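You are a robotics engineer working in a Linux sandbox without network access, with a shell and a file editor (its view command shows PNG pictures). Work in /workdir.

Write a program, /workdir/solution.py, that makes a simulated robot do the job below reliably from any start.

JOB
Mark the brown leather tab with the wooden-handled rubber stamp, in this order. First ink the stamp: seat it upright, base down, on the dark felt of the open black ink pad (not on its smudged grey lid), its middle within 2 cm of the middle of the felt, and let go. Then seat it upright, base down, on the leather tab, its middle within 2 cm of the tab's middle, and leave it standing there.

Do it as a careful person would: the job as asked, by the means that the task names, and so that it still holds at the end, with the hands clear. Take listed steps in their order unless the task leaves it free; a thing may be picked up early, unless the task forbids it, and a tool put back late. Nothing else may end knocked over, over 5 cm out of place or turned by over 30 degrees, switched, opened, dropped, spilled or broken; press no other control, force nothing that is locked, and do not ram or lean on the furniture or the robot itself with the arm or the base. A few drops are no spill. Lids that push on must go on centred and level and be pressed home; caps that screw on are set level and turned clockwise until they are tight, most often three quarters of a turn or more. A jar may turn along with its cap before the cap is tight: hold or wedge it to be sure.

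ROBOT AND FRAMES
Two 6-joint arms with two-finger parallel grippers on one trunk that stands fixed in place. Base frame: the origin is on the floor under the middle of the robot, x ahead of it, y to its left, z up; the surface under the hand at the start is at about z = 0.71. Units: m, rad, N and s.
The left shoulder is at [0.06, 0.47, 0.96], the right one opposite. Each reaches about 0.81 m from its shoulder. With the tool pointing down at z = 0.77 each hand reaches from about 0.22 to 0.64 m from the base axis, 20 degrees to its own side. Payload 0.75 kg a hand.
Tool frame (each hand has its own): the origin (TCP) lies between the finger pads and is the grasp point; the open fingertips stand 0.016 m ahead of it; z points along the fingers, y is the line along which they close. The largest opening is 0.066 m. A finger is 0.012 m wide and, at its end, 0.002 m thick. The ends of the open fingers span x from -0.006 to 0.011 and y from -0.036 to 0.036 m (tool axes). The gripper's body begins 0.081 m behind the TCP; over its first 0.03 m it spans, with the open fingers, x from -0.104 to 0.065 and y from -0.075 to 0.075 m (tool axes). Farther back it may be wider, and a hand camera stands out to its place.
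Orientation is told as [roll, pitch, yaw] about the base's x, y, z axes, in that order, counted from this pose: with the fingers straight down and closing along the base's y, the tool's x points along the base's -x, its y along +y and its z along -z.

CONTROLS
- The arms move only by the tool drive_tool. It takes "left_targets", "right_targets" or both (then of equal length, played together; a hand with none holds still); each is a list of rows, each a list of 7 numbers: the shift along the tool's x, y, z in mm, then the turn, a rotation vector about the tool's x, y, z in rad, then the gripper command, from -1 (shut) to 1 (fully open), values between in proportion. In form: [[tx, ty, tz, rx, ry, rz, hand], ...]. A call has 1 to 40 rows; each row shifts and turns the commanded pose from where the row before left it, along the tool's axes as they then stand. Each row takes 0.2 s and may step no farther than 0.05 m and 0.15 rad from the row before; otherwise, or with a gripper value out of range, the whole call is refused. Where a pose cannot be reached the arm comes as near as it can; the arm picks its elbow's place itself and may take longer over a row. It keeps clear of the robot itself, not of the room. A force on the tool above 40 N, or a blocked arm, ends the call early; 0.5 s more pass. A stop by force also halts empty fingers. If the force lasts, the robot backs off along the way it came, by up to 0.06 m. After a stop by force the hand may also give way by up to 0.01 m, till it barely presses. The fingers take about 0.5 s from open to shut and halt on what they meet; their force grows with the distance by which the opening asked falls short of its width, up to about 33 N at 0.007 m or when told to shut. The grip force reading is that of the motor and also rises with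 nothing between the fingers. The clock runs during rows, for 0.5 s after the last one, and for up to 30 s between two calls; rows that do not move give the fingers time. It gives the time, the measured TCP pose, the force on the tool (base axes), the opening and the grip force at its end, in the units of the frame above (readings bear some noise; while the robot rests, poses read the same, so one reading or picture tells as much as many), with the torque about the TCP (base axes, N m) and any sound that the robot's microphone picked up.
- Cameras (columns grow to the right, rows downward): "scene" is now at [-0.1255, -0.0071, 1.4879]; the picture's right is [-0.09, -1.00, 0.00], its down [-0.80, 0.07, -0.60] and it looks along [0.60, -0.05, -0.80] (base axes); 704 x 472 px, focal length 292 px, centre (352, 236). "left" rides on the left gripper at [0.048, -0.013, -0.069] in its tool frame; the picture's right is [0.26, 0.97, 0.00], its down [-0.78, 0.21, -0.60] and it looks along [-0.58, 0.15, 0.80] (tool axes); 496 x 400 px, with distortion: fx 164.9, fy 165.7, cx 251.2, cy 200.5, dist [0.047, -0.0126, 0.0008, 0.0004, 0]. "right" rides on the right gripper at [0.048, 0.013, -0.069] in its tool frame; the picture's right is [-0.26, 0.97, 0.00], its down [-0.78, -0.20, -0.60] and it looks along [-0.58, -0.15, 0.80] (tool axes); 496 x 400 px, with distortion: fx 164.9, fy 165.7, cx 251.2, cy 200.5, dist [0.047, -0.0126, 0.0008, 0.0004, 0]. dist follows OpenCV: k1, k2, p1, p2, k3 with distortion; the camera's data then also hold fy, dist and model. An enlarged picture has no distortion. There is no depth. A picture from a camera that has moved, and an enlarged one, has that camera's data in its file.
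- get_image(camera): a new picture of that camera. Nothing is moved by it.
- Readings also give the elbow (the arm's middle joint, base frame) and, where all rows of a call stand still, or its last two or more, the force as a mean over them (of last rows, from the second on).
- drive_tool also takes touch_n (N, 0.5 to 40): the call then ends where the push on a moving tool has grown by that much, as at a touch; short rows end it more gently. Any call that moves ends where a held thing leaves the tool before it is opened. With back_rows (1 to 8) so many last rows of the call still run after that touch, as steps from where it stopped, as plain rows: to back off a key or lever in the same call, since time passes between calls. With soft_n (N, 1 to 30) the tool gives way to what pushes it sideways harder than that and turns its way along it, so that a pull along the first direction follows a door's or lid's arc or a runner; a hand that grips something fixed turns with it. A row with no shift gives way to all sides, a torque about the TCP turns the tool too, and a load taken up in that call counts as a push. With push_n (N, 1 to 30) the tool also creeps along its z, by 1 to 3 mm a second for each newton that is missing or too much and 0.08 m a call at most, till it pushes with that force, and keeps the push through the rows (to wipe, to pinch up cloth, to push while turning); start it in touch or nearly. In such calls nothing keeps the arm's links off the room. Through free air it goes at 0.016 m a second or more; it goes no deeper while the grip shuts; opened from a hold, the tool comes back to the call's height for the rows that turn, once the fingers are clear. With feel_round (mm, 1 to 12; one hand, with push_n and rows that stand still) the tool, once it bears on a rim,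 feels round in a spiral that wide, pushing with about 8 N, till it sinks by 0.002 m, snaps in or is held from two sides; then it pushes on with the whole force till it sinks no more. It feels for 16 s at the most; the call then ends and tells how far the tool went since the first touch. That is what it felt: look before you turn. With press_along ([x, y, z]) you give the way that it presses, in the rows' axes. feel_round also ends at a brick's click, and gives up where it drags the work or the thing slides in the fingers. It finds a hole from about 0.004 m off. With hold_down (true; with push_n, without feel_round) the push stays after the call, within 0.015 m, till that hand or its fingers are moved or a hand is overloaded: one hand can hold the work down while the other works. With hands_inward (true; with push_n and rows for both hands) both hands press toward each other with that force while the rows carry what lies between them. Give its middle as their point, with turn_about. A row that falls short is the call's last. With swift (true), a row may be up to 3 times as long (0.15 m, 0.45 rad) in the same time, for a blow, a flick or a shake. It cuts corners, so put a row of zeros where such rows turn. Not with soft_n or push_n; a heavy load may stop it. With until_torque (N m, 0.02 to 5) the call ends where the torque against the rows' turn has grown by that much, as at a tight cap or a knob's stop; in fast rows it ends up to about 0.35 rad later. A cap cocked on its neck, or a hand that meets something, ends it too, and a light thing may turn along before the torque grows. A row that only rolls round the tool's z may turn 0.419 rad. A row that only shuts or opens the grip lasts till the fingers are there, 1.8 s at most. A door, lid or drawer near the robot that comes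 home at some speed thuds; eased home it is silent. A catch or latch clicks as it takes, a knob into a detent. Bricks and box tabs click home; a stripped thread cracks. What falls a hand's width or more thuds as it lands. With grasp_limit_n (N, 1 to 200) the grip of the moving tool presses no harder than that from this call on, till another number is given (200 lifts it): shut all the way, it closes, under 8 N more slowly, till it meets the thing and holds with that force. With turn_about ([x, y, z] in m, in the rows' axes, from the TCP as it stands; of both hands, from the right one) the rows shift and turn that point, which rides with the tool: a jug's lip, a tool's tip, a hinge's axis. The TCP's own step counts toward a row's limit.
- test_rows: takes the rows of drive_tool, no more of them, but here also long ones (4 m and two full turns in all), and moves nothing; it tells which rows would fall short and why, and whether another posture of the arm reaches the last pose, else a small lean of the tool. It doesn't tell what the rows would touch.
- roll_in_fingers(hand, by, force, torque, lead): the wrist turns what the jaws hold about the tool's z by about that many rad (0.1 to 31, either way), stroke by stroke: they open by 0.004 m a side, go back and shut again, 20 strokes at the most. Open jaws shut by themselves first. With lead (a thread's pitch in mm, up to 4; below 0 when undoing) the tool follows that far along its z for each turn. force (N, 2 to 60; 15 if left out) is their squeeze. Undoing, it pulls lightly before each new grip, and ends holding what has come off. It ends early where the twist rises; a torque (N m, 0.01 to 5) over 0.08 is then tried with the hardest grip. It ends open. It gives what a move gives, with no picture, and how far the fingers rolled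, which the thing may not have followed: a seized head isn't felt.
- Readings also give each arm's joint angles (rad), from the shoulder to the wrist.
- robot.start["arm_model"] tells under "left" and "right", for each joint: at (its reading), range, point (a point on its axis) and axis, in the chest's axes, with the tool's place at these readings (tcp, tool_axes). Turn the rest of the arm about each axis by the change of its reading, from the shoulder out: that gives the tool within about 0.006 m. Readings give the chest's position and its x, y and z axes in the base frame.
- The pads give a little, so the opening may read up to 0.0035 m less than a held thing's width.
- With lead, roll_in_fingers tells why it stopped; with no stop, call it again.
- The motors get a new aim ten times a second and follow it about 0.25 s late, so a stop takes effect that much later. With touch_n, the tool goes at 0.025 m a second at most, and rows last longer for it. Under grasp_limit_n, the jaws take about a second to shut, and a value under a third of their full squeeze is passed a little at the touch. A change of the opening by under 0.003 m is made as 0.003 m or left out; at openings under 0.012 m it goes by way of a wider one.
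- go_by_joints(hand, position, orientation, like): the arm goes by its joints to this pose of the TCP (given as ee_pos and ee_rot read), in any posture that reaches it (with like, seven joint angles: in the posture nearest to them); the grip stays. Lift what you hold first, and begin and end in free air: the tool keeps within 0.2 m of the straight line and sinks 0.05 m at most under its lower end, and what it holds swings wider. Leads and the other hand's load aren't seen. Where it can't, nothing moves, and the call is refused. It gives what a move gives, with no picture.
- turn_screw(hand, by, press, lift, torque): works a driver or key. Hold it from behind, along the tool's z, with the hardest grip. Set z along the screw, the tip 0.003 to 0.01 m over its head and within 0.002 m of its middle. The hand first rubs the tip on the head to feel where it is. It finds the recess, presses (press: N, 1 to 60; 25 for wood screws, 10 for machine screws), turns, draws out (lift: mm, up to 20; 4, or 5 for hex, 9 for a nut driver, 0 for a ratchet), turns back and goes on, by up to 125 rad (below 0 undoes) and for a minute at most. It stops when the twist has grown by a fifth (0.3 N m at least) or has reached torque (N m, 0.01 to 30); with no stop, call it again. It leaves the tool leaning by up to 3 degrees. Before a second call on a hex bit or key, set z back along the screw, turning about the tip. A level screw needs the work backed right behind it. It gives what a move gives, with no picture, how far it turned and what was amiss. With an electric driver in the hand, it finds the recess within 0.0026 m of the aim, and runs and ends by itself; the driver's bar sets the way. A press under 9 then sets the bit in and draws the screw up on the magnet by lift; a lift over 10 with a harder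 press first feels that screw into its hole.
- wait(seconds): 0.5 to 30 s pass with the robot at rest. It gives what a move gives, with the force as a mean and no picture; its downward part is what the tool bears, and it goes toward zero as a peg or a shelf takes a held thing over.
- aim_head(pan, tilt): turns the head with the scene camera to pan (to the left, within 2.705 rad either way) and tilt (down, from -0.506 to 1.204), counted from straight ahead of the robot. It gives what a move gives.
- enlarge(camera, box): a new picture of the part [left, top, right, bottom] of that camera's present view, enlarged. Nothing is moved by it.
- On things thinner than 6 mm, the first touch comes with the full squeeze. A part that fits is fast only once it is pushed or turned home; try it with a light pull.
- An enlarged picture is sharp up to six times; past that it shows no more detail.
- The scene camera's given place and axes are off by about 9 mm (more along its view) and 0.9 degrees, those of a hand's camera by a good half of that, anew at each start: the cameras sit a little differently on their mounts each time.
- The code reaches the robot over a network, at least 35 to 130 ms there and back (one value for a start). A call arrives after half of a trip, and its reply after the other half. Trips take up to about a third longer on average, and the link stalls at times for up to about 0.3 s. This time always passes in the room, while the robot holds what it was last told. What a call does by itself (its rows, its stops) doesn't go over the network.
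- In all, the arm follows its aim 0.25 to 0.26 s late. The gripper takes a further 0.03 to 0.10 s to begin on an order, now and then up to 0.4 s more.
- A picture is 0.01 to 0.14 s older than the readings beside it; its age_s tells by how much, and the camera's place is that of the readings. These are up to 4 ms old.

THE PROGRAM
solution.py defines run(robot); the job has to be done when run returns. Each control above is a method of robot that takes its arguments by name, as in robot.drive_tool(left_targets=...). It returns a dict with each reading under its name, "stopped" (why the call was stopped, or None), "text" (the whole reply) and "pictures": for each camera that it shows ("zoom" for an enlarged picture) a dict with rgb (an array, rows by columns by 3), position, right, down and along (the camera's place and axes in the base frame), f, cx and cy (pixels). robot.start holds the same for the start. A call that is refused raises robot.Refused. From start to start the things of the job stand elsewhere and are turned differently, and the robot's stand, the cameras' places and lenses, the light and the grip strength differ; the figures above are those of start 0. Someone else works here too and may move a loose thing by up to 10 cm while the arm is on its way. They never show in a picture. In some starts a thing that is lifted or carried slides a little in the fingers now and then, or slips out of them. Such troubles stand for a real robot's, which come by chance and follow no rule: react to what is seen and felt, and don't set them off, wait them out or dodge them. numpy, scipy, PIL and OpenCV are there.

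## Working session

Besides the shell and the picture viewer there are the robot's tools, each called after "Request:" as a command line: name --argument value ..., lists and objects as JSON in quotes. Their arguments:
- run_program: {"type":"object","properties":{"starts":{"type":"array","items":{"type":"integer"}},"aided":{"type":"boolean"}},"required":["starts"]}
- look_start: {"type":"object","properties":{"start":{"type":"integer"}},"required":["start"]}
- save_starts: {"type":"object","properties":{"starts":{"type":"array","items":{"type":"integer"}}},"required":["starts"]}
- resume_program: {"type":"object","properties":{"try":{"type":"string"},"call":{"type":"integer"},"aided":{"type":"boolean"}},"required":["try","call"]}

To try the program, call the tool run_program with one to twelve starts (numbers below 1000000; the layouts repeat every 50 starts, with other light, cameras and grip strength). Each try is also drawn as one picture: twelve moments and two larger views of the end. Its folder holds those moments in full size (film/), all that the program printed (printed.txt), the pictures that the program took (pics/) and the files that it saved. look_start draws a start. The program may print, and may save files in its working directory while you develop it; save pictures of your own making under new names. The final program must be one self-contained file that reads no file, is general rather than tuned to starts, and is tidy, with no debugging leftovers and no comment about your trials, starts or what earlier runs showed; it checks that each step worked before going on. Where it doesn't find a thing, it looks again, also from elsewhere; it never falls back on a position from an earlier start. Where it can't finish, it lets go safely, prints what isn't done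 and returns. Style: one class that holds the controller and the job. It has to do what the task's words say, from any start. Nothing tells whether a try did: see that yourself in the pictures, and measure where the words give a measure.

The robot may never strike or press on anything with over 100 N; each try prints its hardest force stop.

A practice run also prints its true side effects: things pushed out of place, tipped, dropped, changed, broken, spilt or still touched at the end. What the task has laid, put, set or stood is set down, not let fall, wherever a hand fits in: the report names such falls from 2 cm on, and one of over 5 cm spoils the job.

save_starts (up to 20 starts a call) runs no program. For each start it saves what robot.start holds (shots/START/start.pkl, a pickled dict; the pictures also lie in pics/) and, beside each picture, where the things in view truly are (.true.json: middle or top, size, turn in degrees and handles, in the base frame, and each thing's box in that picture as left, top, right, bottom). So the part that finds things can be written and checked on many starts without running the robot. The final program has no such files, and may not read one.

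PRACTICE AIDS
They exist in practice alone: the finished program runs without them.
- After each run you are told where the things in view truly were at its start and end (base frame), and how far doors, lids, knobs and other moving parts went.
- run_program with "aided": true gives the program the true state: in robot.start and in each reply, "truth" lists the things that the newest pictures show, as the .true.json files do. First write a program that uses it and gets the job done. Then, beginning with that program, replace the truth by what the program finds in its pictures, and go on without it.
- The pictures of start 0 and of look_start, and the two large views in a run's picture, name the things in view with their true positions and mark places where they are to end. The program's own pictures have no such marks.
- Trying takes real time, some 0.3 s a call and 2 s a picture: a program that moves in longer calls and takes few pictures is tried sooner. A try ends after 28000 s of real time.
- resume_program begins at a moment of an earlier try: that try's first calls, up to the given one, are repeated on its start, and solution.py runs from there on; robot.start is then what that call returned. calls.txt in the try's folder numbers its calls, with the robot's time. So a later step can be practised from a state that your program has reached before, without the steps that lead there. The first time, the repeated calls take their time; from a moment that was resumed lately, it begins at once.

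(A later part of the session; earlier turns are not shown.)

Request:
run_program --starts '[189,195,196,197,210,228,229,233,257,264,273,286]' --aided false

```text
start 189: the program ran to its end; ended at 122 s after 79 calls; force stops 0; side effects: none; picture: runs/022_start189/film.png
truly, at the start (base frame, m): rubber stamp middle [0.279, 0.167, 0.749], turned -90.0 degrees; ink pad top [0.381, -0.025, 0.724], turned 99.0 degrees; middle of the leather tab top [0.405, -0.146, 0.713], turned 93.0 degrees; snap fastener middle [0.489, -0.167, 0.712], turned -53.0 degrees; snap fastener middle [0.478, -0.151, 0.712], turned -55.0 degrees; snap fastener middle [0.511, -0.17, 0.712], turned -86.0 degrees; leather tab middle [0.405, -0.146, 0.712], turned 3.0 degrees; snap tray middle [0.532, 0.124, 0.734], turned -90.0 degrees; snap fastener middle [0.499, -0.15, 0.712], turned -85.0 degrees; zip bag middle [0.537, 0.324, 0.742], its own corners [[0.543, 0.386, 0.738], [0.482, 0.354, 0.746], [0.528, 0.265, 0.739], [0.59, 0.299, 0.745]], 100% lying open; zip bag middle [0.496, -0.091, 0.711], its own corners [[0.458, -0.129, 0.711], [0.516, -0.141, 0.711], [0.534, -0.058, 0.711], [0.475, -0.045, 0.711]], 100% lying open; snap fastener middle [0.543, -0.116, 0.712], turned -64.0 degrees; shirt button middle [0.582, -0.161, 0.711], turned -41.0 degrees; zip bag middle [0.514, 0.36, 0.741], its own corners [[0.463, 0.407, 0.749], [0.457, 0.322, 0.732], [0.561, 0.313, 0.747], [0.567, 0.398, 0.739]], 100% lying open; snap fastener middle [0.538, -0.099, 0.712], turned -44.0 degrees; ink pad middle [0.345, -0.031, 0.718], turned 99.0 degrees
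truly, at the end (base frame, m): rubber stamp middle [0.407, -0.144, 0.752], turned 2.0 degrees; ink pad top [0.381, -0.025, 0.724], turned 99.0 degrees; middle of the leather tab top [0.405, -0.146, 0.713], turned 93.0 degrees; zip bag middle [0.476, 0.423, 0.741], its own corners [[0.532, 0.434, 0.737], [0.482, 0.482, 0.746], [0.42, 0.415, 0.746], [0.474, 0.369, 0.746]], 100% lying open; zip bag middle [0.502, 0.426, 0.742], its own corners [[0.492, 0.364, 0.743], [0.555, 0.392, 0.744], [0.513, 0.486, 0.741], [0.451, 0.453, 0.751]], 100% lying open; zip bag middle [0.514, 0.36, 0.741], its own corners [[0.463, 0.407, 0.749], [0.457, 0.322, 0.732], [0.561, 0.313, 0.747], [0.567, 0.398, 0.739]], 100% lying open; zip bag middle [0.515, 0.475, 0.742], its own corners [[0.54, 0.414, 0.739], [0.58, 0.483, 0.74], [0.492, 0.533, 0.751], [0.455, 0.464, 0.751]], 100% lying open; zip bag middle [0.507, 0.504, 0.738], its own corners [[0.509, 0.443, 0.736], [0.565, 0.484, 0.738], [0.508, 0.56, 0.725], [0.453, 0.516, 0.724]], 97% lying open; zip bag middle [0.55, 0.445, 0.74], its own corners [[0.553, 0.378, 0.738], [0.615, 0.43, 0.74], [0.549, 0.509, 0.747], [0.489, 0.455, 0.741]], 100% lying open; zip bag middle [0.537, 0.324, 0.742], its own corners [[0.543, 0.386, 0.738], [0.482, 0.354, 0.746], [0.528, 0.265, 0.739], [0.59, 0.299, 0.745]], 100% lying open; bag wad middle [0.554, 0.386, 0.726], turned -93.0 degrees; bag wad middle [0.554, 0.464, 0.726], turned -87.0 degrees; zip bag middle [0.571, 0.501, 0.743], its own corners [[0.532, 0.542, 0.748], [0.519, 0.483, 0.743], [0.607, 0.462, 0.743], [0.62, 0.521, 0.738]], 100% lying open; zip bag middle [0.6, 0.44, 0.741], its own corners [[0.6, 0.503, 0.737], [0.541, 0.463, 0.744], [0.597, 0.38, 0.737], [0.656, 0.42, 0.748]], 100%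 lying open; zip bag middle [0.598, 0.368, 0.74], its own corners [[0.534, 0.391, 0.744], [0.547, 0.322, 0.743], [0.656, 0.343, 0.737], [0.642, 0.41, 0.752]], 100% lying open; plastic basin middle [0.585, 0.424, 0.728], turned -90.0 degrees
The stamp stands on the ink pad.
The stamp stands on the leather tab.

start 195: the program ran to its end; ended at 132 s after 86 calls; force stops 0; side effects: none; picture: runs/022_start195/film.png
truly, at the start (base frame, m): rubber stamp middle [0.413, 0.117, 0.749], turned -90.0 degrees; ink pad top [0.264, 0.069, 0.724], turned -93.0 degrees; middle of the leather tab top [0.248, -0.154, 0.713], turned 160.0 degrees; ink pad middle [0.3, 0.067, 0.718], turned -93.0 degrees; leather tab middle [0.248, -0.154, 0.712], turned 70.0 degrees; snap tray middle [0.582, 0.123, 0.734], turned -90.0 degrees; zip bag middle [0.546, -0.091, 0.711], its own corners [[0.508, -0.129, 0.711], [0.566, -0.141, 0.711], [0.584, -0.058, 0.711], [0.525, -0.046, 0.711]], 100% lying open; zip bag middle [0.587, 0.324, 0.742], its own corners [[0.593, 0.386, 0.738], [0.532, 0.354, 0.746], [0.578, 0.264, 0.739], [0.64, 0.299, 0.745]], 100% lying open; zip bag middle [0.564, 0.36, 0.741], its own corners [[0.513, 0.407, 0.749], [0.507, 0.322, 0.732], [0.611, 0.313, 0.747], [0.618, 0.398, 0.739]], 100% lying open; zip bag middle [0.526, 0.423, 0.741], its own corners [[0.582, 0.434, 0.737], [0.532, 0.482, 0.746], [0.47, 0.414, 0.746], [0.524, 0.369, 0.746]], 100% lying open; zip bag middle [0.552, 0.426, 0.742], its own corners [[0.542, 0.364, 0.743], [0.605, 0.392, 0.744], [0.563, 0.486, 0.741], [0.501, 0.453, 0.751]], 100% lying open; zip bag middle [0.644, 0.325, 0.741], its own corners [[0.689, 0.363, 0.734], [0.62, 0.378, 0.739], [0.601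, 0.29, 0.749], [0.671, 0.277, 0.753]], 100% lying open
truly, at the end (base frame, m): rubber stamp middle [0.251, -0.148, 0.752], turned -109.0 degrees; ink pad top [0.264, 0.069, 0.724], turned -93.0 degrees; middle of the leather tab top [0.248, -0.154, 0.713], turned 161.0 degrees; zip bag middle [0.526, 0.423, 0.741], its own corners [[0.582, 0.434, 0.737], [0.532, 0.482, 0.746], [0.47, 0.414, 0.746], [0.524, 0.369, 0.746]], 100% lying open; zip bag middle [0.552, 0.426, 0.742], its own corners [[0.542, 0.364, 0.743], [0.605, 0.392, 0.744], [0.563, 0.486, 0.741], [0.501, 0.453, 0.751]], 100% lying open; zip bag middle [0.564, 0.36, 0.741], its own corners [[0.513, 0.407, 0.749], [0.507, 0.322, 0.732], [0.611, 0.313, 0.747], [0.618, 0.398, 0.739]], 100% lying open; zip bag middle [0.565, 0.475, 0.742], its own corners [[0.59, 0.414, 0.739], [0.63, 0.482, 0.74], [0.542, 0.533, 0.751], [0.505, 0.464, 0.751]], 100% lying open; zip bag middle [0.557, 0.504, 0.738], its own corners [[0.559, 0.442, 0.736], [0.615, 0.484, 0.738], [0.558, 0.56, 0.725], [0.503, 0.516, 0.724]], 97% lying open; zip bag middle [0.6, 0.445, 0.74], its own corners [[0.603, 0.378, 0.738], [0.665, 0.43, 0.74], [0.599, 0.509, 0.747], [0.539, 0.455, 0.741]], 100% lying open; zip bag middle [0.587, 0.324, 0.742], its own corners [[0.593, 0.386, 0.738], [0.532, 0.354, 0.746], [0.578, 0.264, 0.739], [0.64, 0.299, 0.745]], 100% lying open; bag wad middle [0.604, 0.464, 0.726], turned -87.0 degrees; bag wad middle [0.604, 0.386, 0.726], turned -93.0 degrees; zip bag middle [0.621, 0.501, 0.743], its own corners [[0.582, 0.542, 0.748], [0.569, 0.483, 0.743], [0.657, 0.462, 0.743], [0.67, 0.521, 0.738]], 100% lying open; zip bag middle [0.65, 0.439, 0.741], its own corners [[0.65, 0.502, 0.737], [0.591,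 0.463, 0.744], [0.647, 0.38, 0.737], [0.706, 0.42, 0.748]], 100% lying open; zip bag middle [0.648, 0.367, 0.74], its own corners [[0.584, 0.391, 0.744], [0.598, 0.322, 0.743], [0.707, 0.343, 0.737], [0.692, 0.41, 0.752]], 100% lying open; plastic basin middle [0.635, 0.424, 0.728], turned -90.0 degrees
The stamp stands on the ink pad.
The stamp stands on the leather tab.

start 196: the program ran to its end; ended at 144 s after 102 calls; force stops 0; side effects: none; picture: runs/022_start196/film.png
truly, at the start (base frame, m): rubber stamp middle [0.402, 0.181, 0.749], turned -90.0 degrees; ink pad top [0.271, 0.004, 0.724], turned 160.0 degrees; middle of the leather tab top [0.236, -0.194, 0.713], turned -32.0 degrees; snap tray middle [0.532, 0.173, 0.734], turned -90.0 degrees; snap fastener middle [0.489, -0.118, 0.712], turned -53.0 degrees; snap fastener middle [0.478, -0.101, 0.712], turned -56.0 degrees; ink pad middle [0.259, -0.03, 0.718], turned 160.0 degrees; leather tab middle [0.236, -0.194, 0.712], turned -122.0 degrees; snap fastener middle [0.511, -0.12, 0.712], turned -86.0 degrees; snap fastener middle [0.499, -0.101, 0.712], turned -85.0 degrees; zip bag middle [0.496, -0.041, 0.711], its own corners [[0.458, -0.079, 0.711], [0.516, -0.091, 0.711], [0.534, -0.008, 0.711], [0.475, 0.004, 0.711]], 100% lying open; zip bag middle [0.537, 0.374, 0.742], its own corners [[0.543, 0.436, 0.738], [0.482, 0.404, 0.746], [0.528, 0.314, 0.739], [0.59, 0.349, 0.745]], 100% lying open; zip bag middle [0.514, 0.41, 0.741], its own corners [[0.463, 0.457, 0.749], [0.457, 0.372, 0.732], [0.561, 0.363, 0.747], [0.568, 0.448, 0.739]], 100% lying open; zip bag middle [0.595, 0.375, 0.741], its own corners [[0.639, 0.413, 0.734], [0.57, 0.428, 0.739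], [0.551, 0.34, 0.749], [0.621, 0.327, 0.753]], 100% lying open; shank button middle [0.662, -0.089, 0.714], turned -45.0 degrees; zip bag middle [0.598, 0.417, 0.74], its own corners [[0.534, 0.441, 0.744], [0.548, 0.372, 0.743], [0.657, 0.393, 0.737], [0.642, 0.46, 0.752]], 100% lying open
truly, at the end (base frame, m): rubber stamp middle [0.241, -0.194, 0.752], turned 57.0 degrees; ink pad top [0.271, 0.004, 0.724], turned 160.0 degrees; middle of the leather tab top [0.236, -0.194, 0.713], turned -32.0 degrees; leather tab middle [0.236, -0.194, 0.712], turned -122.0 degrees; zip bag middle [0.476, 0.473, 0.741], its own corners [[0.532, 0.484, 0.737], [0.482, 0.532, 0.746], [0.42, 0.465, 0.746], [0.474, 0.419, 0.746]], 100% lying open; zip bag middle [0.514, 0.41, 0.741], its own corners [[0.463, 0.457, 0.749], [0.457, 0.372, 0.732], [0.561, 0.363, 0.747], [0.568, 0.448, 0.739]], 100% lying open; zip bag middle [0.502, 0.476, 0.742], its own corners [[0.492, 0.414, 0.743], [0.555, 0.442, 0.744], [0.513, 0.536, 0.741], [0.451, 0.503, 0.751]], 100% lying open; zip bag middle [0.537, 0.374, 0.742], its own corners [[0.543, 0.436, 0.738], [0.482, 0.404, 0.746], [0.528, 0.314, 0.739], [0.59, 0.349, 0.745]], 100% lying open; zip bag middle [0.515, 0.525, 0.742], its own corners [[0.54, 0.464, 0.739], [0.58, 0.532, 0.74], [0.492, 0.583, 0.751], [0.455, 0.514, 0.751]], 100% lying open; zip bag middle [0.507, 0.554, 0.738], its own corners [[0.509, 0.492, 0.736], [0.565, 0.534, 0.738], [0.508, 0.61, 0.725], [0.453, 0.566, 0.724]], 97% lying open; zip bag middle [0.55, 0.495, 0.74], its own corners [[0.553, 0.428, 0.738], [0.615, 0.48, 0.74], [0.549, 0.559, 0.747], [0.489, 0.505, 0.741]], 100% lying open; bag wad middle [0.554, 0.436, 0.726], turned -93.0 degrees; bag wad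 middle [0.554, 0.514, 0.726], turned -87.0 degrees; zip bag middle [0.598, 0.417, 0.74], its own corners [[0.534, 0.441, 0.744], [0.548, 0.372, 0.743], [0.657, 0.393, 0.737], [0.642, 0.46, 0.752]], 100% lying open; zip bag middle [0.595, 0.375, 0.741], its own corners [[0.639, 0.413, 0.734], [0.57, 0.428, 0.739], [0.551, 0.34, 0.749], [0.621, 0.327, 0.753]], 100% lying open; ink pad middle [0.259, -0.03, 0.718], turned 160.0 degrees
The stamp stands on the ink pad.
Beginning the step anew: the right arm did not get where it was sent.
Beginning the step anew: the right arm did not get where it was sent.
Beginning the step anew: the right arm did not get where it was sent.
Beginning the step anew: the right arm did not get where it was sent.
Beginning the step anew: the right arm did not get where it was sent.
Beginning the step anew: the right arm did not get where it was sent.
Beginning the step anew: the right arm did not get where it was sent.
Beginning the step anew: the right arm did not get where it was sent.
Beginning the step anew: the right arm did not get where it was sent.
Beginning the step anew: the right arm did not get where it was sent.
Beginning the step anew: the right arm did not get where it was sent.
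Beginning the step anew: the right arm did not get where it was sent.
Not done: the stamp was not seated on the leather tab.

start 197: the program ran to its end; ended at 180 s after 117 calls; force stops 0; side effects: none; picture: runs/022_start197/film.png
truly, at the start (base frame, m): rubber stamp middle [0.365, 0.252, 0.749], turned -90.0 degrees; ink pad top [0.506, -0.054, 0.724], turned 40.0 degrees; middle of the leather tab top [0.352, -0.133, 0.713], turned 143.0 degrees; leather tab middle [0.352, -0.133, 0.712], turned 53.0 degrees; ink pad middle [0.483, -0.026, 0.718], turned 40.0 degrees; snap tray middle [0.682, 0.123, 0.734], turned -90.0 degrees; zip bag middle [0.664, 0.36, 0.741], its own corners [[0.613, 0.407, 0.749], [0.607, 0.322, 0.732], [0.711, 0.313, 0.747], [0.718, 0.397, 0.739]], 100% lying open; zip bag middle [0.687, 0.324, 0.742], its own corners [[0.693, 0.386, 0.738], [0.632, 0.354, 0.746], [0.678, 0.264, 0.739], [0.74, 0.299, 0.745]], 100% lying open; zip bag middle [0.646, -0.091, 0.711], its own corners [[0.608, -0.129, 0.711], [0.666, -0.141, 0.711], [0.684, -0.058, 0.711], [0.625, -0.046, 0.711]], 100% lying open; zip bag middle [0.626, 0.423, 0.741], its own corners [[0.682, 0.433, 0.737], [0.632, 0.482, 0.746], [0.57, 0.414, 0.746], [0.624, 0.368, 0.746]], 100% lying open; zip bag middle [0.652, 0.426, 0.742], its own corners [[0.642, 0.364, 0.743], [0.705, 0.392, 0.744], [0.663, 0.485, 0.741], [0.601, 0.453, 0.751]], 100% lying open; bag wad middle [0.704, 0.386, 0.726], turned -93.0 degrees; zip bag middle [0.744, 0.325, 0.741], its own corners [[0.789, 0.363, 0.734], [0.72, 0.378, 0.739], [0.701, 0.29, 0.749], [0.771, 0.277, 0.753]], 100% lying open
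truly, at the end (base frame, m): rubber stamp middle [0.349, -0.127, 0.752], turned -126.0 degrees; ink pad top [0.506, -0.054, 0.724], turned 40.0 degrees; middle of the leather tab top [0.352, -0.133, 0.713], turned 143.0 degrees; zip bag middle [0.626, 0.423, 0.741], its own corners [[0.682, 0.433, 0.737], [0.632, 0.482, 0.746], [0.57, 0.414, 0.746], [0.624, 0.368, 0.746]], 100% lying open; zip bag middle [0.652, 0.426, 0.742], its own corners [[0.642, 0.364, 0.743], [0.705, 0.392, 0.744], [0.663, 0.485, 0.741], [0.601, 0.453, 0.751]], 100% lying open; zip bag middle [0.664, 0.36, 0.741], its own corners [[0.613, 0.407, 0.749], [0.607, 0.322, 0.732], [0.711, 0.313, 0.747], [0.718, 0.397, 0.739]], 100% lying open; leather tab middle [0.352, -0.133, 0.712], turned 53.0 degrees; zip bag middle [0.657, 0.504, 0.738], its own corners [[0.659, 0.442, 0.736], [0.715, 0.484, 0.738], [0.658, 0.56, 0.725], [0.603, 0.516, 0.724]], 97% lying open; zip bag middle [0.665, 0.475, 0.742], its own corners [[0.69, 0.414, 0.739], [0.73, 0.482, 0.74], [0.642, 0.533, 0.751], [0.605, 0.464, 0.751]], 100% lying open; zip bag middle [0.687, 0.324, 0.742], its own corners [[0.693, 0.386, 0.738], [0.632, 0.354, 0.746], [0.678, 0.264, 0.739], [0.74, 0.299, 0.745]], 100% lying open; zip bag middle [0.7, 0.445, 0.74], its own corners [[0.703, 0.378, 0.738], [0.765, 0.43, 0.74], [0.699, 0.509, 0.747], [0.639, 0.455, 0.741]], 100% lying open; bag wad middle [0.704, 0.386, 0.726], turned -93.0 degrees; bag wad middle [0.704, 0.464, 0.726], turned -87.0 degrees; zip bag middle [0.721, 0.501, 0.743], its own corners [[0.682, 0.542, 0.748], [0.669, 0.483, 0.743], [0.757, 0.462, 0.743], [0.77, 0.521, 0.738]], 100% lying open
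The stamp stands on the ink pad.
The stamp stands on the leather tab.

start 210: the program ran to its end; ended at 1628 s after 534 calls; force stops 0; side effects: none; picture: runs/022_start210/film.png
truly, at the start (base frame, m): rubber stamp middle [0.468, 0.11, 0.749], turned -90.0 degrees; ink pad top [0.241, 0.014, 0.724], turned -107.0 degrees; middle of the leather tab top [0.439, -0.236, 0.713], turned 62.0 degrees; leather tab middle [0.439, -0.236, 0.712], turned -28.0 degrees; ink pad middle [0.276, 0.003, 0.718], turned -107.0 degrees; snap fastener middle [0.539, -0.167, 0.712], turned -53.0 degrees; snap fastener middle [0.561, -0.17, 0.712], turned -86.0 degrees; zip bag middle [0.546, -0.091, 0.711], its own corners [[0.508, -0.129, 0.711], [0.566, -0.141, 0.711], [0.584, -0.058, 0.711], [0.525, -0.045, 0.711]], 100% lying open; snap tray middle [0.582, 0.124, 0.734], turned -90.0 degrees; shank button middle [0.712, -0.139, 0.714], turned -45.0 degrees; shank button middle [0.71, -0.121, 0.714], turned 34.0 degrees; zip bag middle [0.587, 0.324, 0.742], its own corners [[0.593, 0.386, 0.738], [0.532, 0.354, 0.746], [0.578, 0.265, 0.739], [0.64, 0.299, 0.745]], 100% lying open; zip bag middle [0.564, 0.36, 0.741], its own corners [[0.513, 0.407, 0.749], [0.507, 0.322, 0.732], [0.611, 0.313, 0.747], [0.617, 0.398, 0.739]], 100% lying open
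truly, at the end (base frame, m): rubber stamp middle [0.228, 0.008, 0.763], turned -112.0 degrees; ink pad top [0.241, 0.014, 0.724], turned -107.0 degrees; middle of the leather tab top [0.439, -0.236, 0.713], turned 62.0 degrees; zip bag middle [0.526, 0.423, 0.741], its own corners [[0.582, 0.434, 0.737], [0.532, 0.482, 0.746], [0.47, 0.415, 0.746], [0.524, 0.369, 0.746]], 100% lying open; zip bag middle [0.552, 0.426, 0.742], its own corners [[0.542, 0.364, 0.743], [0.605, 0.392, 0.744], [0.563, 0.486, 0.741], [0.501, 0.453, 0.751]], 100% lying open; zip bag middle [0.564, 0.36, 0.741], its own corners [[0.513, 0.407, 0.749], [0.507, 0.322, 0.732], [0.611, 0.313, 0.747], [0.617, 0.398, 0.739]], 100% lying open; zip bag middle [0.565, 0.475, 0.742], its own corners [[0.59, 0.414, 0.739], [0.63, 0.483, 0.74], [0.542, 0.533, 0.751], [0.505, 0.464, 0.751]], 100% lying open; zip bag middle [0.557, 0.504, 0.738], its own corners [[0.559, 0.443, 0.736], [0.615, 0.484, 0.738], [0.558, 0.56, 0.725], [0.503, 0.516, 0.724]], 97% lying open; leather tab middle [0.439, -0.236, 0.712], turned -28.0 degrees; zip bag middle [0.6, 0.445, 0.74], its own corners [[0.603, 0.378, 0.738], [0.665, 0.43, 0.74], [0.599, 0.509, 0.747], [0.539, 0.455, 0.741]], 100% lying open; zip bag middle [0.587, 0.324, 0.742], its own corners [[0.593, 0.386, 0.738], [0.532, 0.354, 0.746], [0.578, 0.265, 0.739], [0.64, 0.299, 0.745]], 100% lying open; bag wad middle [0.604, 0.386, 0.726], turned -93.0 degrees; bag wad middle [0.604, 0.464, 0.726], turned -87.0 degrees; zip bag middle [0.621, 0.501, 0.743], its own corners [[0.582, 0.542, 0.748], [0.569, 0.483, 0.743], [0.657, 0.462, 0.743], [0.67, 0.521, 0.738]], 100% lying open; zip bag middle [0.65, 0.44, 0.741], its own corners [[0.65, 0.503, 0.737], [0.591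, 0.463, 0.744], [0.647, 0.38, 0.737], [0.706, 0.42, 0.748]], 100% lying open; zip bag middle [0.648, 0.368, 0.74], its own corners [[0.584, 0.391, 0.744], [0.597, 0.322, 0.743], [0.706, 0.343, 0.737], [0.692, 0.41, 0.752]], 100% lying open
The stamp stands on the ink pad.
Beginning the step anew: the fingers did not close on the knob.
Beginning the step anew: the stamp was not found.
Beginning the step anew: the stamp was not found.
Beginning the step anew: the stamp was not found.
Beginning the step anew: the stamp was not found.
Beginning the step anew: the stamp was not found.
Beginning the step anew: the stamp was not found.
Beginning the step anew: the stamp was not found.
Beginning the step anew: the stamp was not found.
Beginning the step anew: the stamp was not found.
Beginning the step anew: the stamp was not found.
Beginning the step anew: the stamp was not found.
Beginning the step anew: the stamp was not found.
Not done: the stamp was not seated on the leather tab.

start 228: the program ran to its end; ended at 116 s after 80 calls; force stops 0; side effects: none; picture: runs/022_start228/film.png
truly, at the start (base frame, m): rubber stamp middle [0.299, 0.205, 0.749], turned -90.0 degrees; ink pad top [0.485, 0.078, 0.724], turned 74.0 degrees; middle of the leather tab top [0.395, -0.175, 0.713], turned -75.0 degrees; leather tab middle [0.395, -0.175, 0.712], turned -165.0 degrees; ink pad middle [0.45, 0.088, 0.718], turned 74.0 degrees; snap fastener middle [0.578, -0.151, 0.712], turned -56.0 degrees; zip bag middle [0.596, -0.091, 0.711], its own corners [[0.558, -0.129, 0.711], [0.616, -0.141, 0.711], [0.634, -0.058, 0.711], [0.575, -0.046, 0.711]], 100% lying open; snap fastener middle [0.589, -0.168, 0.712], turned -53.0 degrees; snap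 fastener middle [0.599, -0.151, 0.712], turned -85.0 degrees; snap fastener middle [0.611, -0.17, 0.712], turned -86.0 degrees; snap fastener middle [0.638, -0.099, 0.712], turned -44.0 degrees; snap fastener middle [0.641, -0.066, 0.712], turned -18.0 degrees; snap fastener middle [0.643, -0.117, 0.712], turned -64.0 degrees; snap fastener middle [0.648, -0.084, 0.712], turned -17.0 degrees; snap tray middle [0.632, 0.123, 0.734], turned -90.0 degrees; zip bag middle [0.614, 0.36, 0.741], its own corners [[0.563, 0.407, 0.749], [0.557, 0.322, 0.732], [0.661, 0.313, 0.747], [0.668, 0.397, 0.739]], 100% lying open
truly, at the end (base frame, m): rubber stamp middle [0.398, -0.171, 0.752], turned -165.0 degrees; ink pad top [0.485, 0.078, 0.724], turned 74.0 degrees; middle of the leather tab top [0.395, -0.175, 0.713], turned -75.0 degrees; zip bag middle [0.576, 0.423, 0.741], its own corners [[0.632, 0.433, 0.737], [0.582, 0.482, 0.746], [0.52, 0.414, 0.746], [0.574, 0.369, 0.746]], 100% lying open; zip bag middle [0.602, 0.426, 0.742], its own corners [[0.592, 0.364, 0.743], [0.655, 0.392, 0.744], [0.613, 0.485, 0.741], [0.551, 0.453, 0.751]], 100% lying open; zip bag middle [0.614, 0.36, 0.741], its own corners [[0.563, 0.407, 0.749], [0.557, 0.322, 0.732], [0.661, 0.313, 0.747], [0.668, 0.397, 0.739]], 100% lying open; zip bag middle [0.615, 0.475, 0.742], its own corners [[0.64, 0.414, 0.739], [0.68, 0.482, 0.74], [0.592, 0.533, 0.751], [0.555, 0.464, 0.751]], 100% lying open; zip bag middle [0.607, 0.504, 0.738], its own corners [[0.609, 0.442, 0.736], [0.665, 0.484, 0.738], [0.608, 0.56, 0.725], [0.553, 0.516, 0.724]], 97% lying open; leather tab middle [0.395, -0.175, 0.712], turned -165.0 degrees; zip bag middle [0.637, 0.324, 0.742], its own corners [[0.643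, 0.386, 0.738], [0.582, 0.354, 0.746], [0.628, 0.264, 0.739], [0.69, 0.299, 0.745]], 100% lying open; zip bag middle [0.65, 0.445, 0.74], its own corners [[0.653, 0.378, 0.738], [0.715, 0.43, 0.74], [0.649, 0.509, 0.747], [0.589, 0.455, 0.741]], 100% lying open; bag wad middle [0.654, 0.386, 0.726], turned -93.0 degrees; bag wad middle [0.654, 0.464, 0.726], turned -87.0 degrees; zip bag middle [0.671, 0.501, 0.743], its own corners [[0.632, 0.542, 0.748], [0.619, 0.483, 0.743], [0.707, 0.462, 0.743], [0.72, 0.521, 0.738]], 100% lying open; zip bag middle [0.7, 0.439, 0.741], its own corners [[0.7, 0.502, 0.737], [0.641, 0.463, 0.744], [0.697, 0.38, 0.737], [0.756, 0.42, 0.748]], 100% lying open; zip bag middle [0.698, 0.367, 0.74], its own corners [[0.634, 0.391, 0.744], [0.648, 0.322, 0.743], [0.757, 0.343, 0.737], [0.742, 0.41, 0.752]], 100% lying open
The stamp stands on the ink pad.
The stamp stands on the leather tab.

start 229: the program ran to its end; ended at 138 s after 85 calls; force stops 0; side effects: none; picture: runs/022_start229/film.png
truly, at the start (base frame, m): rubber stamp middle [0.236, 0.205, 0.749], turned -90.0 degrees; ink pad top [0.246, -0.076, 0.724], turned -65.0 degrees; middle of the leather tab top [0.405, -0.062, 0.713], turned -98.0 degrees; leather tab middle [0.405, -0.062, 0.712], turned 172.0 degrees; ink pad middle [0.279, -0.061, 0.718], turned -65.0 degrees; snap fastener middle [0.528, -0.101, 0.712], turned -56.0 degrees; snap fastener middle [0.539, -0.118, 0.712], turned -53.0 degrees; snap fastener middle [0.549, -0.101, 0.712], turned -85.0 degrees; snap fastener middle [0.561, -0.12, 0.712], turned -86.0 degrees; zip bag middle [0.546, -0.041, 0.711], its own corners [[0.508, -0.079, 0.711], [0.566, -0.091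, 0.711], [0.584, -0.008, 0.711], [0.525, 0.004, 0.711]], 100% lying open; snap tray middle [0.582, 0.173, 0.734], turned -90.0 degrees; snap fastener middle [0.593, -0.067, 0.712], turned -64.0 degrees; zip bag middle [0.587, 0.374, 0.742], its own corners [[0.593, 0.436, 0.738], [0.532, 0.404, 0.746], [0.578, 0.314, 0.739], [0.64, 0.349, 0.745]], 100% lying open; zip bag middle [0.564, 0.41, 0.741], its own corners [[0.513, 0.457, 0.749], [0.507, 0.372, 0.732], [0.611, 0.363, 0.747], [0.618, 0.448, 0.739]], 100% lying open; zip bag middle [0.526, 0.473, 0.741], its own corners [[0.582, 0.484, 0.737], [0.532, 0.532, 0.746], [0.47, 0.464, 0.746], [0.524, 0.419, 0.746]], 100% lying open; zip bag middle [0.645, 0.375, 0.741], its own corners [[0.689, 0.413, 0.734], [0.62, 0.428, 0.739], [0.601, 0.34, 0.749], [0.671, 0.327, 0.753]], 100% lying open
truly, at the end (base frame, m): rubber stamp middle [0.404, -0.059, 0.752], turned 173.0 degrees; ink pad top [0.246, -0.076, 0.724], turned -65.0 degrees; middle of the leather tab top [0.405, -0.062, 0.713], turned -98.0 degrees; zip bag middle [0.526, 0.473, 0.741], its own corners [[0.582, 0.484, 0.737], [0.532, 0.532, 0.746], [0.47, 0.464, 0.746], [0.524, 0.419, 0.746]], 100% lying open; zip bag middle [0.552, 0.476, 0.742], its own corners [[0.542, 0.414, 0.743], [0.605, 0.442, 0.744], [0.563, 0.536, 0.741], [0.501, 0.503, 0.751]], 100% lying open; zip bag middle [0.564, 0.41, 0.741], its own corners [[0.513, 0.457, 0.749], [0.507, 0.372, 0.732], [0.611, 0.363, 0.747], [0.618, 0.448, 0.739]], 100% lying open; zip bag middle [0.587, 0.374, 0.742], its own corners [[0.593, 0.436, 0.738], [0.532, 0.404, 0.746], [0.578, 0.314, 0.739], [0.64, 0.349, 0.745]], 100% lying open; zip bag middle [0.565, 0.525, 0.742], its own corners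 [[0.59, 0.464, 0.739], [0.63, 0.532, 0.74], [0.542, 0.583, 0.751], [0.505, 0.514, 0.751]], 100% lying open; zip bag middle [0.557, 0.554, 0.738], its own corners [[0.559, 0.492, 0.736], [0.615, 0.534, 0.738], [0.558, 0.61, 0.725], [0.503, 0.566, 0.724]], 97% lying open; zip bag middle [0.6, 0.495, 0.74], its own corners [[0.603, 0.428, 0.738], [0.665, 0.48, 0.74], [0.599, 0.559, 0.747], [0.539, 0.505, 0.741]], 100% lying open; bag wad middle [0.604, 0.436, 0.726], turned -93.0 degrees; bag wad middle [0.604, 0.514, 0.726], turned -87.0 degrees; zip bag middle [0.648, 0.417, 0.74], its own corners [[0.584, 0.441, 0.744], [0.598, 0.372, 0.743], [0.707, 0.393, 0.737], [0.692, 0.46, 0.752]], 100% lying open; zip bag middle [0.645, 0.375, 0.741], its own corners [[0.689, 0.413, 0.734], [0.62, 0.428, 0.739], [0.601, 0.34, 0.749], [0.671, 0.327, 0.753]], 100% lying open; zip bag middle [0.622, 0.551, 0.743], its own corners [[0.582, 0.592, 0.748], [0.569, 0.533, 0.743], [0.657, 0.512, 0.743], [0.67, 0.571, 0.738]], 100% lying open; zip bag middle [0.65, 0.489, 0.741], its own corners [[0.65, 0.552, 0.737], [0.591, 0.513, 0.744], [0.647, 0.43, 0.737], [0.706, 0.47, 0.748]], 100% lying open
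The stamp stands on the ink pad.
The stamp stands on the leather tab.

start 233: the program ran to its end; ended at 125 s after 86 calls; force stops 0; side effects: none; picture: runs/022_start233/film.png
truly, at the start (base frame, m): rubber stamp middle [0.474, 0.205, 0.749], turned -90.0 degrees; ink pad top [0.295, 0.119, 0.724], turned 161.0 degrees; middle of the leather tab top [0.461, -0.242, 0.713], turned 6.0 degrees; ink pad middle [0.283, 0.085, 0.718], turned 161.0 degrees; leather tab middle [0.461, -0.242, 0.712], turned -84.0 degrees; snap fastener middle [0.528, -0.101, 0.712], turned -56.0 degrees; snap fastener middle [0.539, -0.118, 0.712], turned -53.0 degrees; snap fastener middle [0.549, -0.101, 0.712], turned -85.0 degrees; snap fastener middle [0.561, -0.12, 0.712], turned -86.0 degrees; zip bag middle [0.546, -0.041, 0.711], its own corners [[0.508, -0.079, 0.711], [0.566, -0.091, 0.711], [0.584, -0.008, 0.711], [0.525, 0.004, 0.711]], 100% lying open; snap tray middle [0.582, 0.173, 0.734], turned -90.0 degrees; snap fastener middle [0.593, -0.067, 0.712], turned -64.0 degrees; snap fastener middle [0.588, -0.049, 0.712], turned -44.0 degrees; snap fastener middle [0.598, -0.034, 0.712], turned -17.0 degrees; zip bag middle [0.587, 0.374, 0.742], its own corners [[0.593, 0.436, 0.738], [0.532, 0.404, 0.746], [0.578, 0.314, 0.739], [0.64, 0.349, 0.745]], 100% lying open; zip bag middle [0.564, 0.41, 0.741], its own corners [[0.513, 0.457, 0.749], [0.507, 0.372, 0.732], [0.611, 0.363, 0.747], [0.618, 0.448, 0.739]], 100% lying open
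truly, at the end (base frame, m): rubber stamp middle [0.46, -0.244, 0.752], turned -83.0 degrees; ink pad top [0.295, 0.119, 0.724], turned 161.0 degrees; middle of the leather tab top [0.461, -0.242, 0.713], turned 6.0 degrees; zip bag middle [0.526, 0.473, 0.741], its own corners [[0.582, 0.484, 0.737], [0.532, 0.532, 0.746], [0.47, 0.464, 0.746], [0.524, 0.419, 0.746]], 100% lying open; zip bag middle [0.552, 0.476, 0.742], its own corners [[0.542, 0.414, 0.743], [0.605, 0.442, 0.744], [0.563, 0.536, 0.741], [0.501, 0.503, 0.751]], 100% lying open; zip bag middle [0.564, 0.41, 0.741], its own corners [[0.513, 0.457, 0.749], [0.507, 0.372, 0.732], [0.611, 0.363, 0.747], [0.618, 0.448, 0.739]], 100% lying open; zip bag middle [0.565, 0.525, 0.742], its own corners [[0.59, 0.464, 0.739], [0.63, 0.532, 0.74], [0.542, 0.583, 0.751], [0.505, 0.514, 0.751]], 100% lying open; zip bag middle [0.587, 0.374, 0.742], its own corners [[0.593, 0.436, 0.738], [0.532, 0.404, 0.746], [0.578, 0.314, 0.738], [0.64, 0.349, 0.745]], 100% lying open; leather tab middle [0.461, -0.242, 0.712], turned -84.0 degrees; zip bag middle [0.557, 0.554, 0.738], its own corners [[0.559, 0.492, 0.736], [0.615, 0.534, 0.738], [0.558, 0.61, 0.725], [0.503, 0.566, 0.724]], 97% lying open; zip bag middle [0.6, 0.495, 0.74], its own corners [[0.603, 0.428, 0.738], [0.665, 0.48, 0.74], [0.599, 0.559, 0.747], [0.539, 0.505, 0.741]], 100% lying open; bag wad middle [0.604, 0.436, 0.726], turned -93.0 degrees; bag wad middle [0.604, 0.514, 0.726], turned -87.0 degrees; zip bag middle [0.622, 0.551, 0.743], its own corners [[0.582, 0.592, 0.748], [0.569, 0.533, 0.743], [0.657, 0.512, 0.743], [0.67, 0.571, 0.738]], 100% lying open; zip bag middle [0.648, 0.417, 0.74], its own corners [[0.584, 0.441, 0.744], [0.598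, 0.372, 0.743], [0.707, 0.393, 0.737], [0.692, 0.46, 0.752]], 100% lying open; zip bag middle [0.645, 0.375, 0.741], its own corners [[0.689, 0.413, 0.734], [0.62, 0.428, 0.739], [0.601, 0.34, 0.749], [0.671, 0.327, 0.753]], 100% lying open
The stamp stands on the ink pad.
The stamp stands on the leather tab.

start 257: the program ran to its end; ended at 128 s after 84 calls; force stops 0; side effects: none; picture: runs/022_start257/film.png
truly, at the start (base frame, m): rubber stamp middle [0.45, 0.241, 0.749], turned -90.0 degrees; ink pad top [0.326, -0.022, 0.724], turned -65.0 degrees; middle of the leather tab top [0.522, -0.167, 0.713], turned 75.0 degrees; ink pad middle [0.359, -0.007, 0.718], turned -65.0 degrees; leather tab middle [0.522, -0.167, 0.712], turned -15.0 degrees; snap tray middle [0.632, 0.174, 0.734], turned -90.0 degrees; zip bag middle [0.637, 0.374, 0.742], its own corners [[0.643, 0.436, 0.738], [0.582, 0.404, 0.746], [0.628, 0.315, 0.739], [0.69, 0.349, 0.745]], 100% lying open; zip bag middle [0.614, 0.41, 0.741], its own corners [[0.563, 0.457, 0.749], [0.557, 0.372, 0.732], [0.661, 0.363, 0.747], [0.667, 0.448, 0.739]], 100% lying open; zip bag middle [0.596, -0.041, 0.711], its own corners [[0.558, -0.079, 0.711], [0.616, -0.091, 0.711], [0.634, -0.008, 0.711], [0.575, 0.005, 0.711]], 100% lying open; zip bag middle [0.576, 0.473, 0.741], its own corners [[0.632, 0.484, 0.737], [0.582, 0.532, 0.746], [0.52, 0.465, 0.746], [0.574, 0.419, 0.746]], 100% lying open; zip bag middle [0.602, 0.476, 0.742], its own corners [[0.592, 0.414, 0.743], [0.655, 0.442, 0.744], [0.613, 0.536, 0.741], [0.551, 0.503, 0.751]], 100% lying open; zip bag middle [0.694, 0.375, 0.741], its own corners [[0.739, 0.413, 0.734], [0.67, 0.428, 0.739],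 [0.651, 0.34, 0.749], [0.721, 0.327, 0.753]], 100% lying open; bag wad middle [0.654, 0.436, 0.726], turned -93.0 degrees
truly, at the end (base frame, m): rubber stamp middle [0.52, -0.168, 0.752], turned -15.0 degrees; ink pad top [0.326, -0.023, 0.724], turned -65.0 degrees; middle of the leather tab top [0.522, -0.167, 0.713], turned 75.0 degrees; zip bag middle [0.576, 0.473, 0.741], its own corners [[0.632, 0.484, 0.737], [0.582, 0.532, 0.746], [0.52, 0.465, 0.746], [0.574, 0.419, 0.746]], 100% lying open; zip bag middle [0.602, 0.476, 0.742], its own corners [[0.592, 0.414, 0.743], [0.655, 0.442, 0.744], [0.613, 0.536, 0.741], [0.551, 0.503, 0.751]], 100% lying open; zip bag middle [0.614, 0.41, 0.741], its own corners [[0.563, 0.457, 0.749], [0.557, 0.372, 0.732], [0.661, 0.363, 0.747], [0.667, 0.448, 0.739]], 100% lying open; zip bag middle [0.615, 0.525, 0.742], its own corners [[0.64, 0.464, 0.739], [0.68, 0.533, 0.74], [0.592, 0.583, 0.751], [0.555, 0.514, 0.751]], 100% lying open; zip bag middle [0.607, 0.554, 0.738], its own corners [[0.609, 0.493, 0.736], [0.665, 0.534, 0.738], [0.608, 0.61, 0.725], [0.553, 0.566, 0.724]], 97% lying open; zip bag middle [0.637, 0.374, 0.742], its own corners [[0.643, 0.436, 0.738], [0.582, 0.404, 0.746], [0.628, 0.315, 0.739], [0.69, 0.349, 0.745]], 100% lying open; zip bag middle [0.65, 0.495, 0.74], its own corners [[0.653, 0.428, 0.738], [0.715, 0.48, 0.74], [0.649, 0.559, 0.747], [0.589, 0.505, 0.741]], 100% lying open; bag wad middle [0.654, 0.436, 0.726], turned -93.0 degrees; bag wad middle [0.654, 0.514, 0.726], turned -87.0 degrees; zip bag middle [0.671, 0.551, 0.743], its own corners [[0.632, 0.592, 0.748], [0.619, 0.533, 0.743], [0.707, 0.512, 0.743], [0.72, 0.571, 0.738]], 100% lying open; leather tab middle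 [0.522, -0.167, 0.712], turned -15.0 degrees; zip bag middle [0.698, 0.418, 0.74], its own corners [[0.634, 0.441, 0.744], [0.647, 0.372, 0.743], [0.756, 0.393, 0.737], [0.742, 0.46, 0.752]], 100% lying open; zip bag middle [0.694, 0.375, 0.741], its own corners [[0.739, 0.413, 0.734], [0.67, 0.428, 0.739], [0.651, 0.34, 0.749], [0.721, 0.327, 0.753]], 100% lying open
The stamp stands on the ink pad.
The stamp stands on the leather tab.

start 264: the program ran to its end; ended at 146 s after 98 calls; force stops 0; side effects: none; picture: runs/022_start264/film.png
truly, at the start (base frame, m): rubber stamp middle [0.4, 0.136, 0.749], turned -90.0 degrees; ink pad top [0.24, -0.01, 0.724], turned -99.0 degrees; middle of the leather tab top [0.406, -0.18, 0.713], turned -17.0 degrees; snap tray middle [0.582, 0.123, 0.734], turned -90.0 degrees; leather tab middle [0.406, -0.18, 0.712], turned -107.0 degrees; zip bag middle [0.587, 0.324, 0.742], its own corners [[0.593, 0.386, 0.738], [0.532, 0.354, 0.746], [0.578, 0.264, 0.739], [0.64, 0.299, 0.745]], 100% lying open; zip bag middle [0.564, 0.36, 0.741], its own corners [[0.513, 0.407, 0.749], [0.507, 0.322, 0.732], [0.611, 0.313, 0.747], [0.618, 0.398, 0.739]], 100% lying open; snap fastener middle [0.528, -0.151, 0.712], turned -56.0 degrees; zip bag middle [0.526, 0.423, 0.741], its own corners [[0.582, 0.434, 0.737], [0.532, 0.482, 0.746], [0.47, 0.414, 0.746], [0.524, 0.369, 0.746]], 100% lying open; snap fastener middle [0.539, -0.168, 0.712], turned -53.0 degrees; snap fastener middle [0.549, -0.151, 0.712], turned -85.0 degrees; zip bag middle [0.644, 0.325, 0.741], its own corners [[0.689, 0.363, 0.734], [0.62, 0.378, 0.739], [0.601, 0.29, 0.749], [0.671, 0.277, 0.753]], 100% lying open; zip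 bag middle [0.552, 0.426, 0.742], its own corners [[0.542, 0.364, 0.743], [0.605, 0.392, 0.744], [0.563, 0.486, 0.741], [0.501, 0.453, 0.751]], 100% lying open; snap fastener middle [0.561, -0.17, 0.712], turned -86.0 degrees; zip bag middle [0.546, -0.091, 0.711], its own corners [[0.508, -0.129, 0.711], [0.566, -0.141, 0.711], [0.584, -0.058, 0.711], [0.525, -0.046, 0.711]], 100% lying open; bag wad middle [0.604, 0.386, 0.726], turned -93.0 degrees
truly, at the end (base frame, m): rubber stamp middle [0.406, -0.18, 0.752], turned -107.0 degrees; ink pad top [0.24, -0.01, 0.724], turned -99.0 degrees; middle of the leather tab top [0.406, -0.18, 0.713], turned -17.0 degrees; zip bag middle [0.526, 0.423, 0.741], its own corners [[0.582, 0.434, 0.737], [0.532, 0.482, 0.746], [0.47, 0.414, 0.746], [0.524, 0.369, 0.746]], 100% lying open; zip bag middle [0.552, 0.426, 0.742], its own corners [[0.542, 0.364, 0.743], [0.605, 0.392, 0.744], [0.563, 0.486, 0.741], [0.501, 0.453, 0.751]], 100% lying open; zip bag middle [0.564, 0.36, 0.741], its own corners [[0.513, 0.407, 0.749], [0.507, 0.322, 0.732], [0.611, 0.313, 0.747], [0.618, 0.398, 0.739]], 100% lying open; zip bag middle [0.565, 0.475, 0.742], its own corners [[0.59, 0.414, 0.739], [0.63, 0.482, 0.74], [0.542, 0.533, 0.751], [0.505, 0.464, 0.751]], 100% lying open; zip bag middle [0.557, 0.504, 0.738], its own corners [[0.559, 0.442, 0.736], [0.615, 0.484, 0.738], [0.558, 0.56, 0.725], [0.503, 0.516, 0.724]], 97% lying open; zip bag middle [0.6, 0.445, 0.74], its own corners [[0.603, 0.378, 0.738], [0.665, 0.43, 0.74], [0.599, 0.509, 0.747], [0.539, 0.455, 0.741]], 100% lying open; zip bag middle [0.587, 0.324, 0.742], its own corners [[0.593, 0.386, 0.738], [0.532, 0.354, 0.746], [0.578, 0.264, 0.739], [0.64, 0.299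, 0.745]], 100% lying open; bag wad middle [0.604, 0.464, 0.726], turned -87.0 degrees; bag wad middle [0.604, 0.386, 0.726], turned -93.0 degrees; zip bag middle [0.621, 0.501, 0.743], its own corners [[0.582, 0.542, 0.748], [0.569, 0.483, 0.743], [0.657, 0.462, 0.743], [0.67, 0.521, 0.738]], 100% lying open; leather tab middle [0.406, -0.18, 0.712], turned -107.0 degrees; zip bag middle [0.65, 0.439, 0.741], its own corners [[0.65, 0.502, 0.737], [0.591, 0.463, 0.744], [0.647, 0.38, 0.737], [0.706, 0.42, 0.748]], 100% lying open; zip bag middle [0.648, 0.367, 0.74], its own corners [[0.584, 0.391, 0.744], [0.598, 0.322, 0.743], [0.707, 0.343, 0.737], [0.692, 0.41, 0.752]], 100% lying open
The stamp stands on the ink pad.
The stamp stands on the leather tab.

start 273: the program ran to its end; ended at 117 s after 82 calls; force stops 0; side effects: none; picture: runs/022_start273/film.png
truly, at the start (base frame, m): rubber stamp middle [0.46, 0.316, 0.749], turned -90.0 degrees; ink pad top [0.309, -0.109, 0.724], turned -8.0 degrees; middle of the leather tab top [0.451, -0.021, 0.713], turned -163.0 degrees; ink pad middle [0.314, -0.073, 0.718], turned -8.0 degrees; leather tab middle [0.451, -0.021, 0.712], turned 107.0 degrees; snap fastener middle [0.578, -0.101, 0.712], turned -56.0 degrees; snap fastener middle [0.589, -0.118, 0.712], turned -53.0 degrees; snap fastener middle [0.599, -0.101, 0.712], turned -85.0 degrees; snap fastener middle [0.611, -0.12, 0.712], turned -86.0 degrees; zip bag middle [0.596, -0.041, 0.711], its own corners [[0.558, -0.079, 0.711], [0.616, -0.091, 0.711], [0.634, -0.008, 0.711], [0.575, 0.004, 0.711]], 100% lying open; snap tray middle [0.632, 0.173, 0.734], turned -90.0 degrees; snap fastener middle [0.638, -0.049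, 0.712], turned -44.0 degrees; snap fastener middle [0.643, -0.067, 0.712], turned -64.0 degrees; snap fastener middle [0.648, -0.034, 0.712], turned -17.0 degrees; snap fastener middle [0.641, -0.016, 0.712], turned -18.0 degrees; zip bag middle [0.637, 0.374, 0.742], its own corners [[0.643, 0.436, 0.738], [0.582, 0.404, 0.746], [0.628, 0.314, 0.739], [0.69, 0.349, 0.745]], 100% lying open
truly, at the end (base frame, m): rubber stamp middle [0.457, -0.019, 0.752], turned 107.0 degrees; ink pad top [0.309, -0.109, 0.724], turned -8.0 degrees; middle of the leather tab top [0.451, -0.021, 0.713], turned -163.0 degrees; zip bag middle [0.576, 0.473, 0.741], its own corners [[0.632, 0.483, 0.737], [0.582, 0.532, 0.746], [0.52, 0.464, 0.746], [0.574, 0.419, 0.746]], 100% lying open; zip bag middle [0.602, 0.476, 0.742], its own corners [[0.592, 0.414, 0.743], [0.655, 0.442, 0.744], [0.613, 0.535, 0.741], [0.551, 0.503, 0.751]], 100% lying open; zip bag middle [0.614, 0.41, 0.741], its own corners [[0.563, 0.457, 0.749], [0.557, 0.372, 0.732], [0.661, 0.363, 0.747], [0.668, 0.447, 0.739]], 100% lying open; zip bag middle [0.615, 0.525, 0.742], its own corners [[0.64, 0.464, 0.739], [0.68, 0.532, 0.74], [0.592, 0.583, 0.751], [0.555, 0.514, 0.751]], 100% lying open; zip bag middle [0.637, 0.374, 0.742], its own corners [[0.643, 0.436, 0.738], [0.582, 0.404, 0.746], [0.628, 0.314, 0.739], [0.69, 0.349, 0.745]], 100% lying open; zip bag middle [0.607, 0.554, 0.738], its own corners [[0.609, 0.492, 0.736], [0.665, 0.534, 0.738], [0.608, 0.61, 0.725], [0.553, 0.566, 0.724]], 97% lying open; zip bag middle [0.65, 0.495, 0.74], its own corners [[0.653, 0.428, 0.738], [0.715, 0.48, 0.74], [0.649, 0.559, 0.747], [0.589, 0.505, 0.741]], 100% lying open; bag wad middle [0.654, 0.436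, 0.726], turned -93.0 degrees; bag wad middle [0.654, 0.514, 0.726], turned -87.0 degrees; zip bag middle [0.672, 0.551, 0.743], its own corners [[0.632, 0.592, 0.748], [0.619, 0.533, 0.743], [0.707, 0.512, 0.743], [0.72, 0.571, 0.738]], 100% lying open; zip bag middle [0.698, 0.417, 0.74], its own corners [[0.634, 0.441, 0.744], [0.648, 0.372, 0.743], [0.757, 0.393, 0.737], [0.742, 0.46, 0.752]], 100% lying open; zip bag middle [0.695, 0.375, 0.741], its own corners [[0.739, 0.413, 0.734], [0.67, 0.428, 0.739], [0.651, 0.34, 0.749], [0.721, 0.327, 0.753]], 100% lying open; zip bag middle [0.7, 0.489, 0.741], its own corners [[0.7, 0.552, 0.737], [0.641, 0.513, 0.744], [0.697, 0.43, 0.737], [0.756, 0.47, 0.748]], 100% lying open
The stamp stands on the ink pad.
The stamp stands on the leather tab.

start 286: the program ran to its end; ended at 131 s after 96 calls; force stops 0; side effects: none; picture: runs/022_start286/film.png
truly, at the start (base frame, m): rubber stamp middle [0.469, 0.131, 0.749], turned -90.0 degrees; ink pad top [0.275, -0.04, 0.724], turned -49.0 degrees; middle of the leather tab top [0.317, -0.216, 0.713], turned 40.0 degrees; leather tab middle [0.317, -0.216, 0.712], turned -50.0 degrees; ink pad middle [0.302, -0.016, 0.718], turned -49.0 degrees; snap fastener middle [0.528, -0.101, 0.712], turned -56.0 degrees; snap fastener middle [0.539, -0.118, 0.712], turned -53.0 degrees; snap fastener middle [0.549, -0.101, 0.712], turned -85.0 degrees; snap fastener middle [0.561, -0.12, 0.712], turned -86.0 degrees; zip bag middle [0.546, -0.041, 0.711], its own corners [[0.508, -0.079, 0.711], [0.566, -0.091, 0.711], [0.584, -0.008, 0.711], [0.525, 0.004, 0.711]], 100% lying open; snap fastener middle [0.593, -0.067, 0.712], turned -64.0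 degrees; snap tray middle [0.582, 0.173, 0.734], turned -90.0 degrees; shank button middle [0.71, -0.071, 0.714], turned 34.0 degrees; shank button middle [0.72, -0.046, 0.714], turned -61.0 degrees; shank button middle [0.743, -0.059, 0.714], turned -46.0 degrees; shank button middle [0.739, -0.041, 0.714], turned 65.0 degrees
truly, at the end (base frame, m): rubber stamp middle [0.316, -0.218, 0.752], turned -51.0 degrees; ink pad top [0.275, -0.04, 0.724], turned -49.0 degrees; middle of the leather tab top [0.317, -0.216, 0.713], turned 40.0 degrees; zip bag middle [0.526, 0.473, 0.741], its own corners [[0.582, 0.484, 0.737], [0.532, 0.532, 0.746], [0.47, 0.464, 0.746], [0.524, 0.419, 0.746]], 100% lying open; zip bag middle [0.552, 0.476, 0.742], its own corners [[0.542, 0.414, 0.743], [0.605, 0.442, 0.744], [0.563, 0.536, 0.741], [0.501, 0.503, 0.751]], 100% lying open; zip bag middle [0.564, 0.41, 0.741], its own corners [[0.513, 0.457, 0.749], [0.507, 0.372, 0.732], [0.611, 0.363, 0.747], [0.618, 0.448, 0.739]], 100% lying open; zip bag middle [0.565, 0.525, 0.742], its own corners [[0.59, 0.464, 0.739], [0.63, 0.532, 0.74], [0.542, 0.583, 0.751], [0.505, 0.514, 0.751]], 100% lying open; zip bag middle [0.587, 0.374, 0.742], its own corners [[0.593, 0.436, 0.738], [0.532, 0.404, 0.746], [0.578, 0.314, 0.738], [0.64, 0.349, 0.745]], 100% lying open; zip bag middle [0.557, 0.554, 0.738], its own corners [[0.559, 0.492, 0.736], [0.615, 0.534, 0.738], [0.558, 0.61, 0.725], [0.503, 0.566, 0.724]], 97% lying open; leather tab middle [0.317, -0.216, 0.712], turned -50.0 degrees; zip bag middle [0.6, 0.495, 0.74], its own corners [[0.603, 0.428, 0.738], [0.665, 0.48, 0.74], [0.599, 0.559, 0.747], [0.539, 0.505, 0.741]], 100% lying open; bag wad middle [0.604, 0.436,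 0.726], turned -93.0 degrees; bag wad middle [0.604, 0.514, 0.726], turned -87.0 degrees; zip bag middle [0.648, 0.417, 0.74], its own corners [[0.584, 0.441, 0.744], [0.598, 0.372, 0.743], [0.707, 0.393, 0.737], [0.692, 0.46, 0.752]], 100% lying open; zip bag middle [0.622, 0.551, 0.743], its own corners [[0.582, 0.592, 0.748], [0.569, 0.533, 0.743], [0.657, 0.512, 0.743], [0.67, 0.571, 0.738]], 100% lying open; zip bag middle [0.645, 0.375, 0.741], its own corners [[0.689, 0.413, 0.734], [0.62, 0.428, 0.739], [0.601, 0.34, 0.749], [0.671, 0.327, 0.753]], 100% lying open
The stamp stands on the ink pad.
The stamp stands on the leather tab.
```

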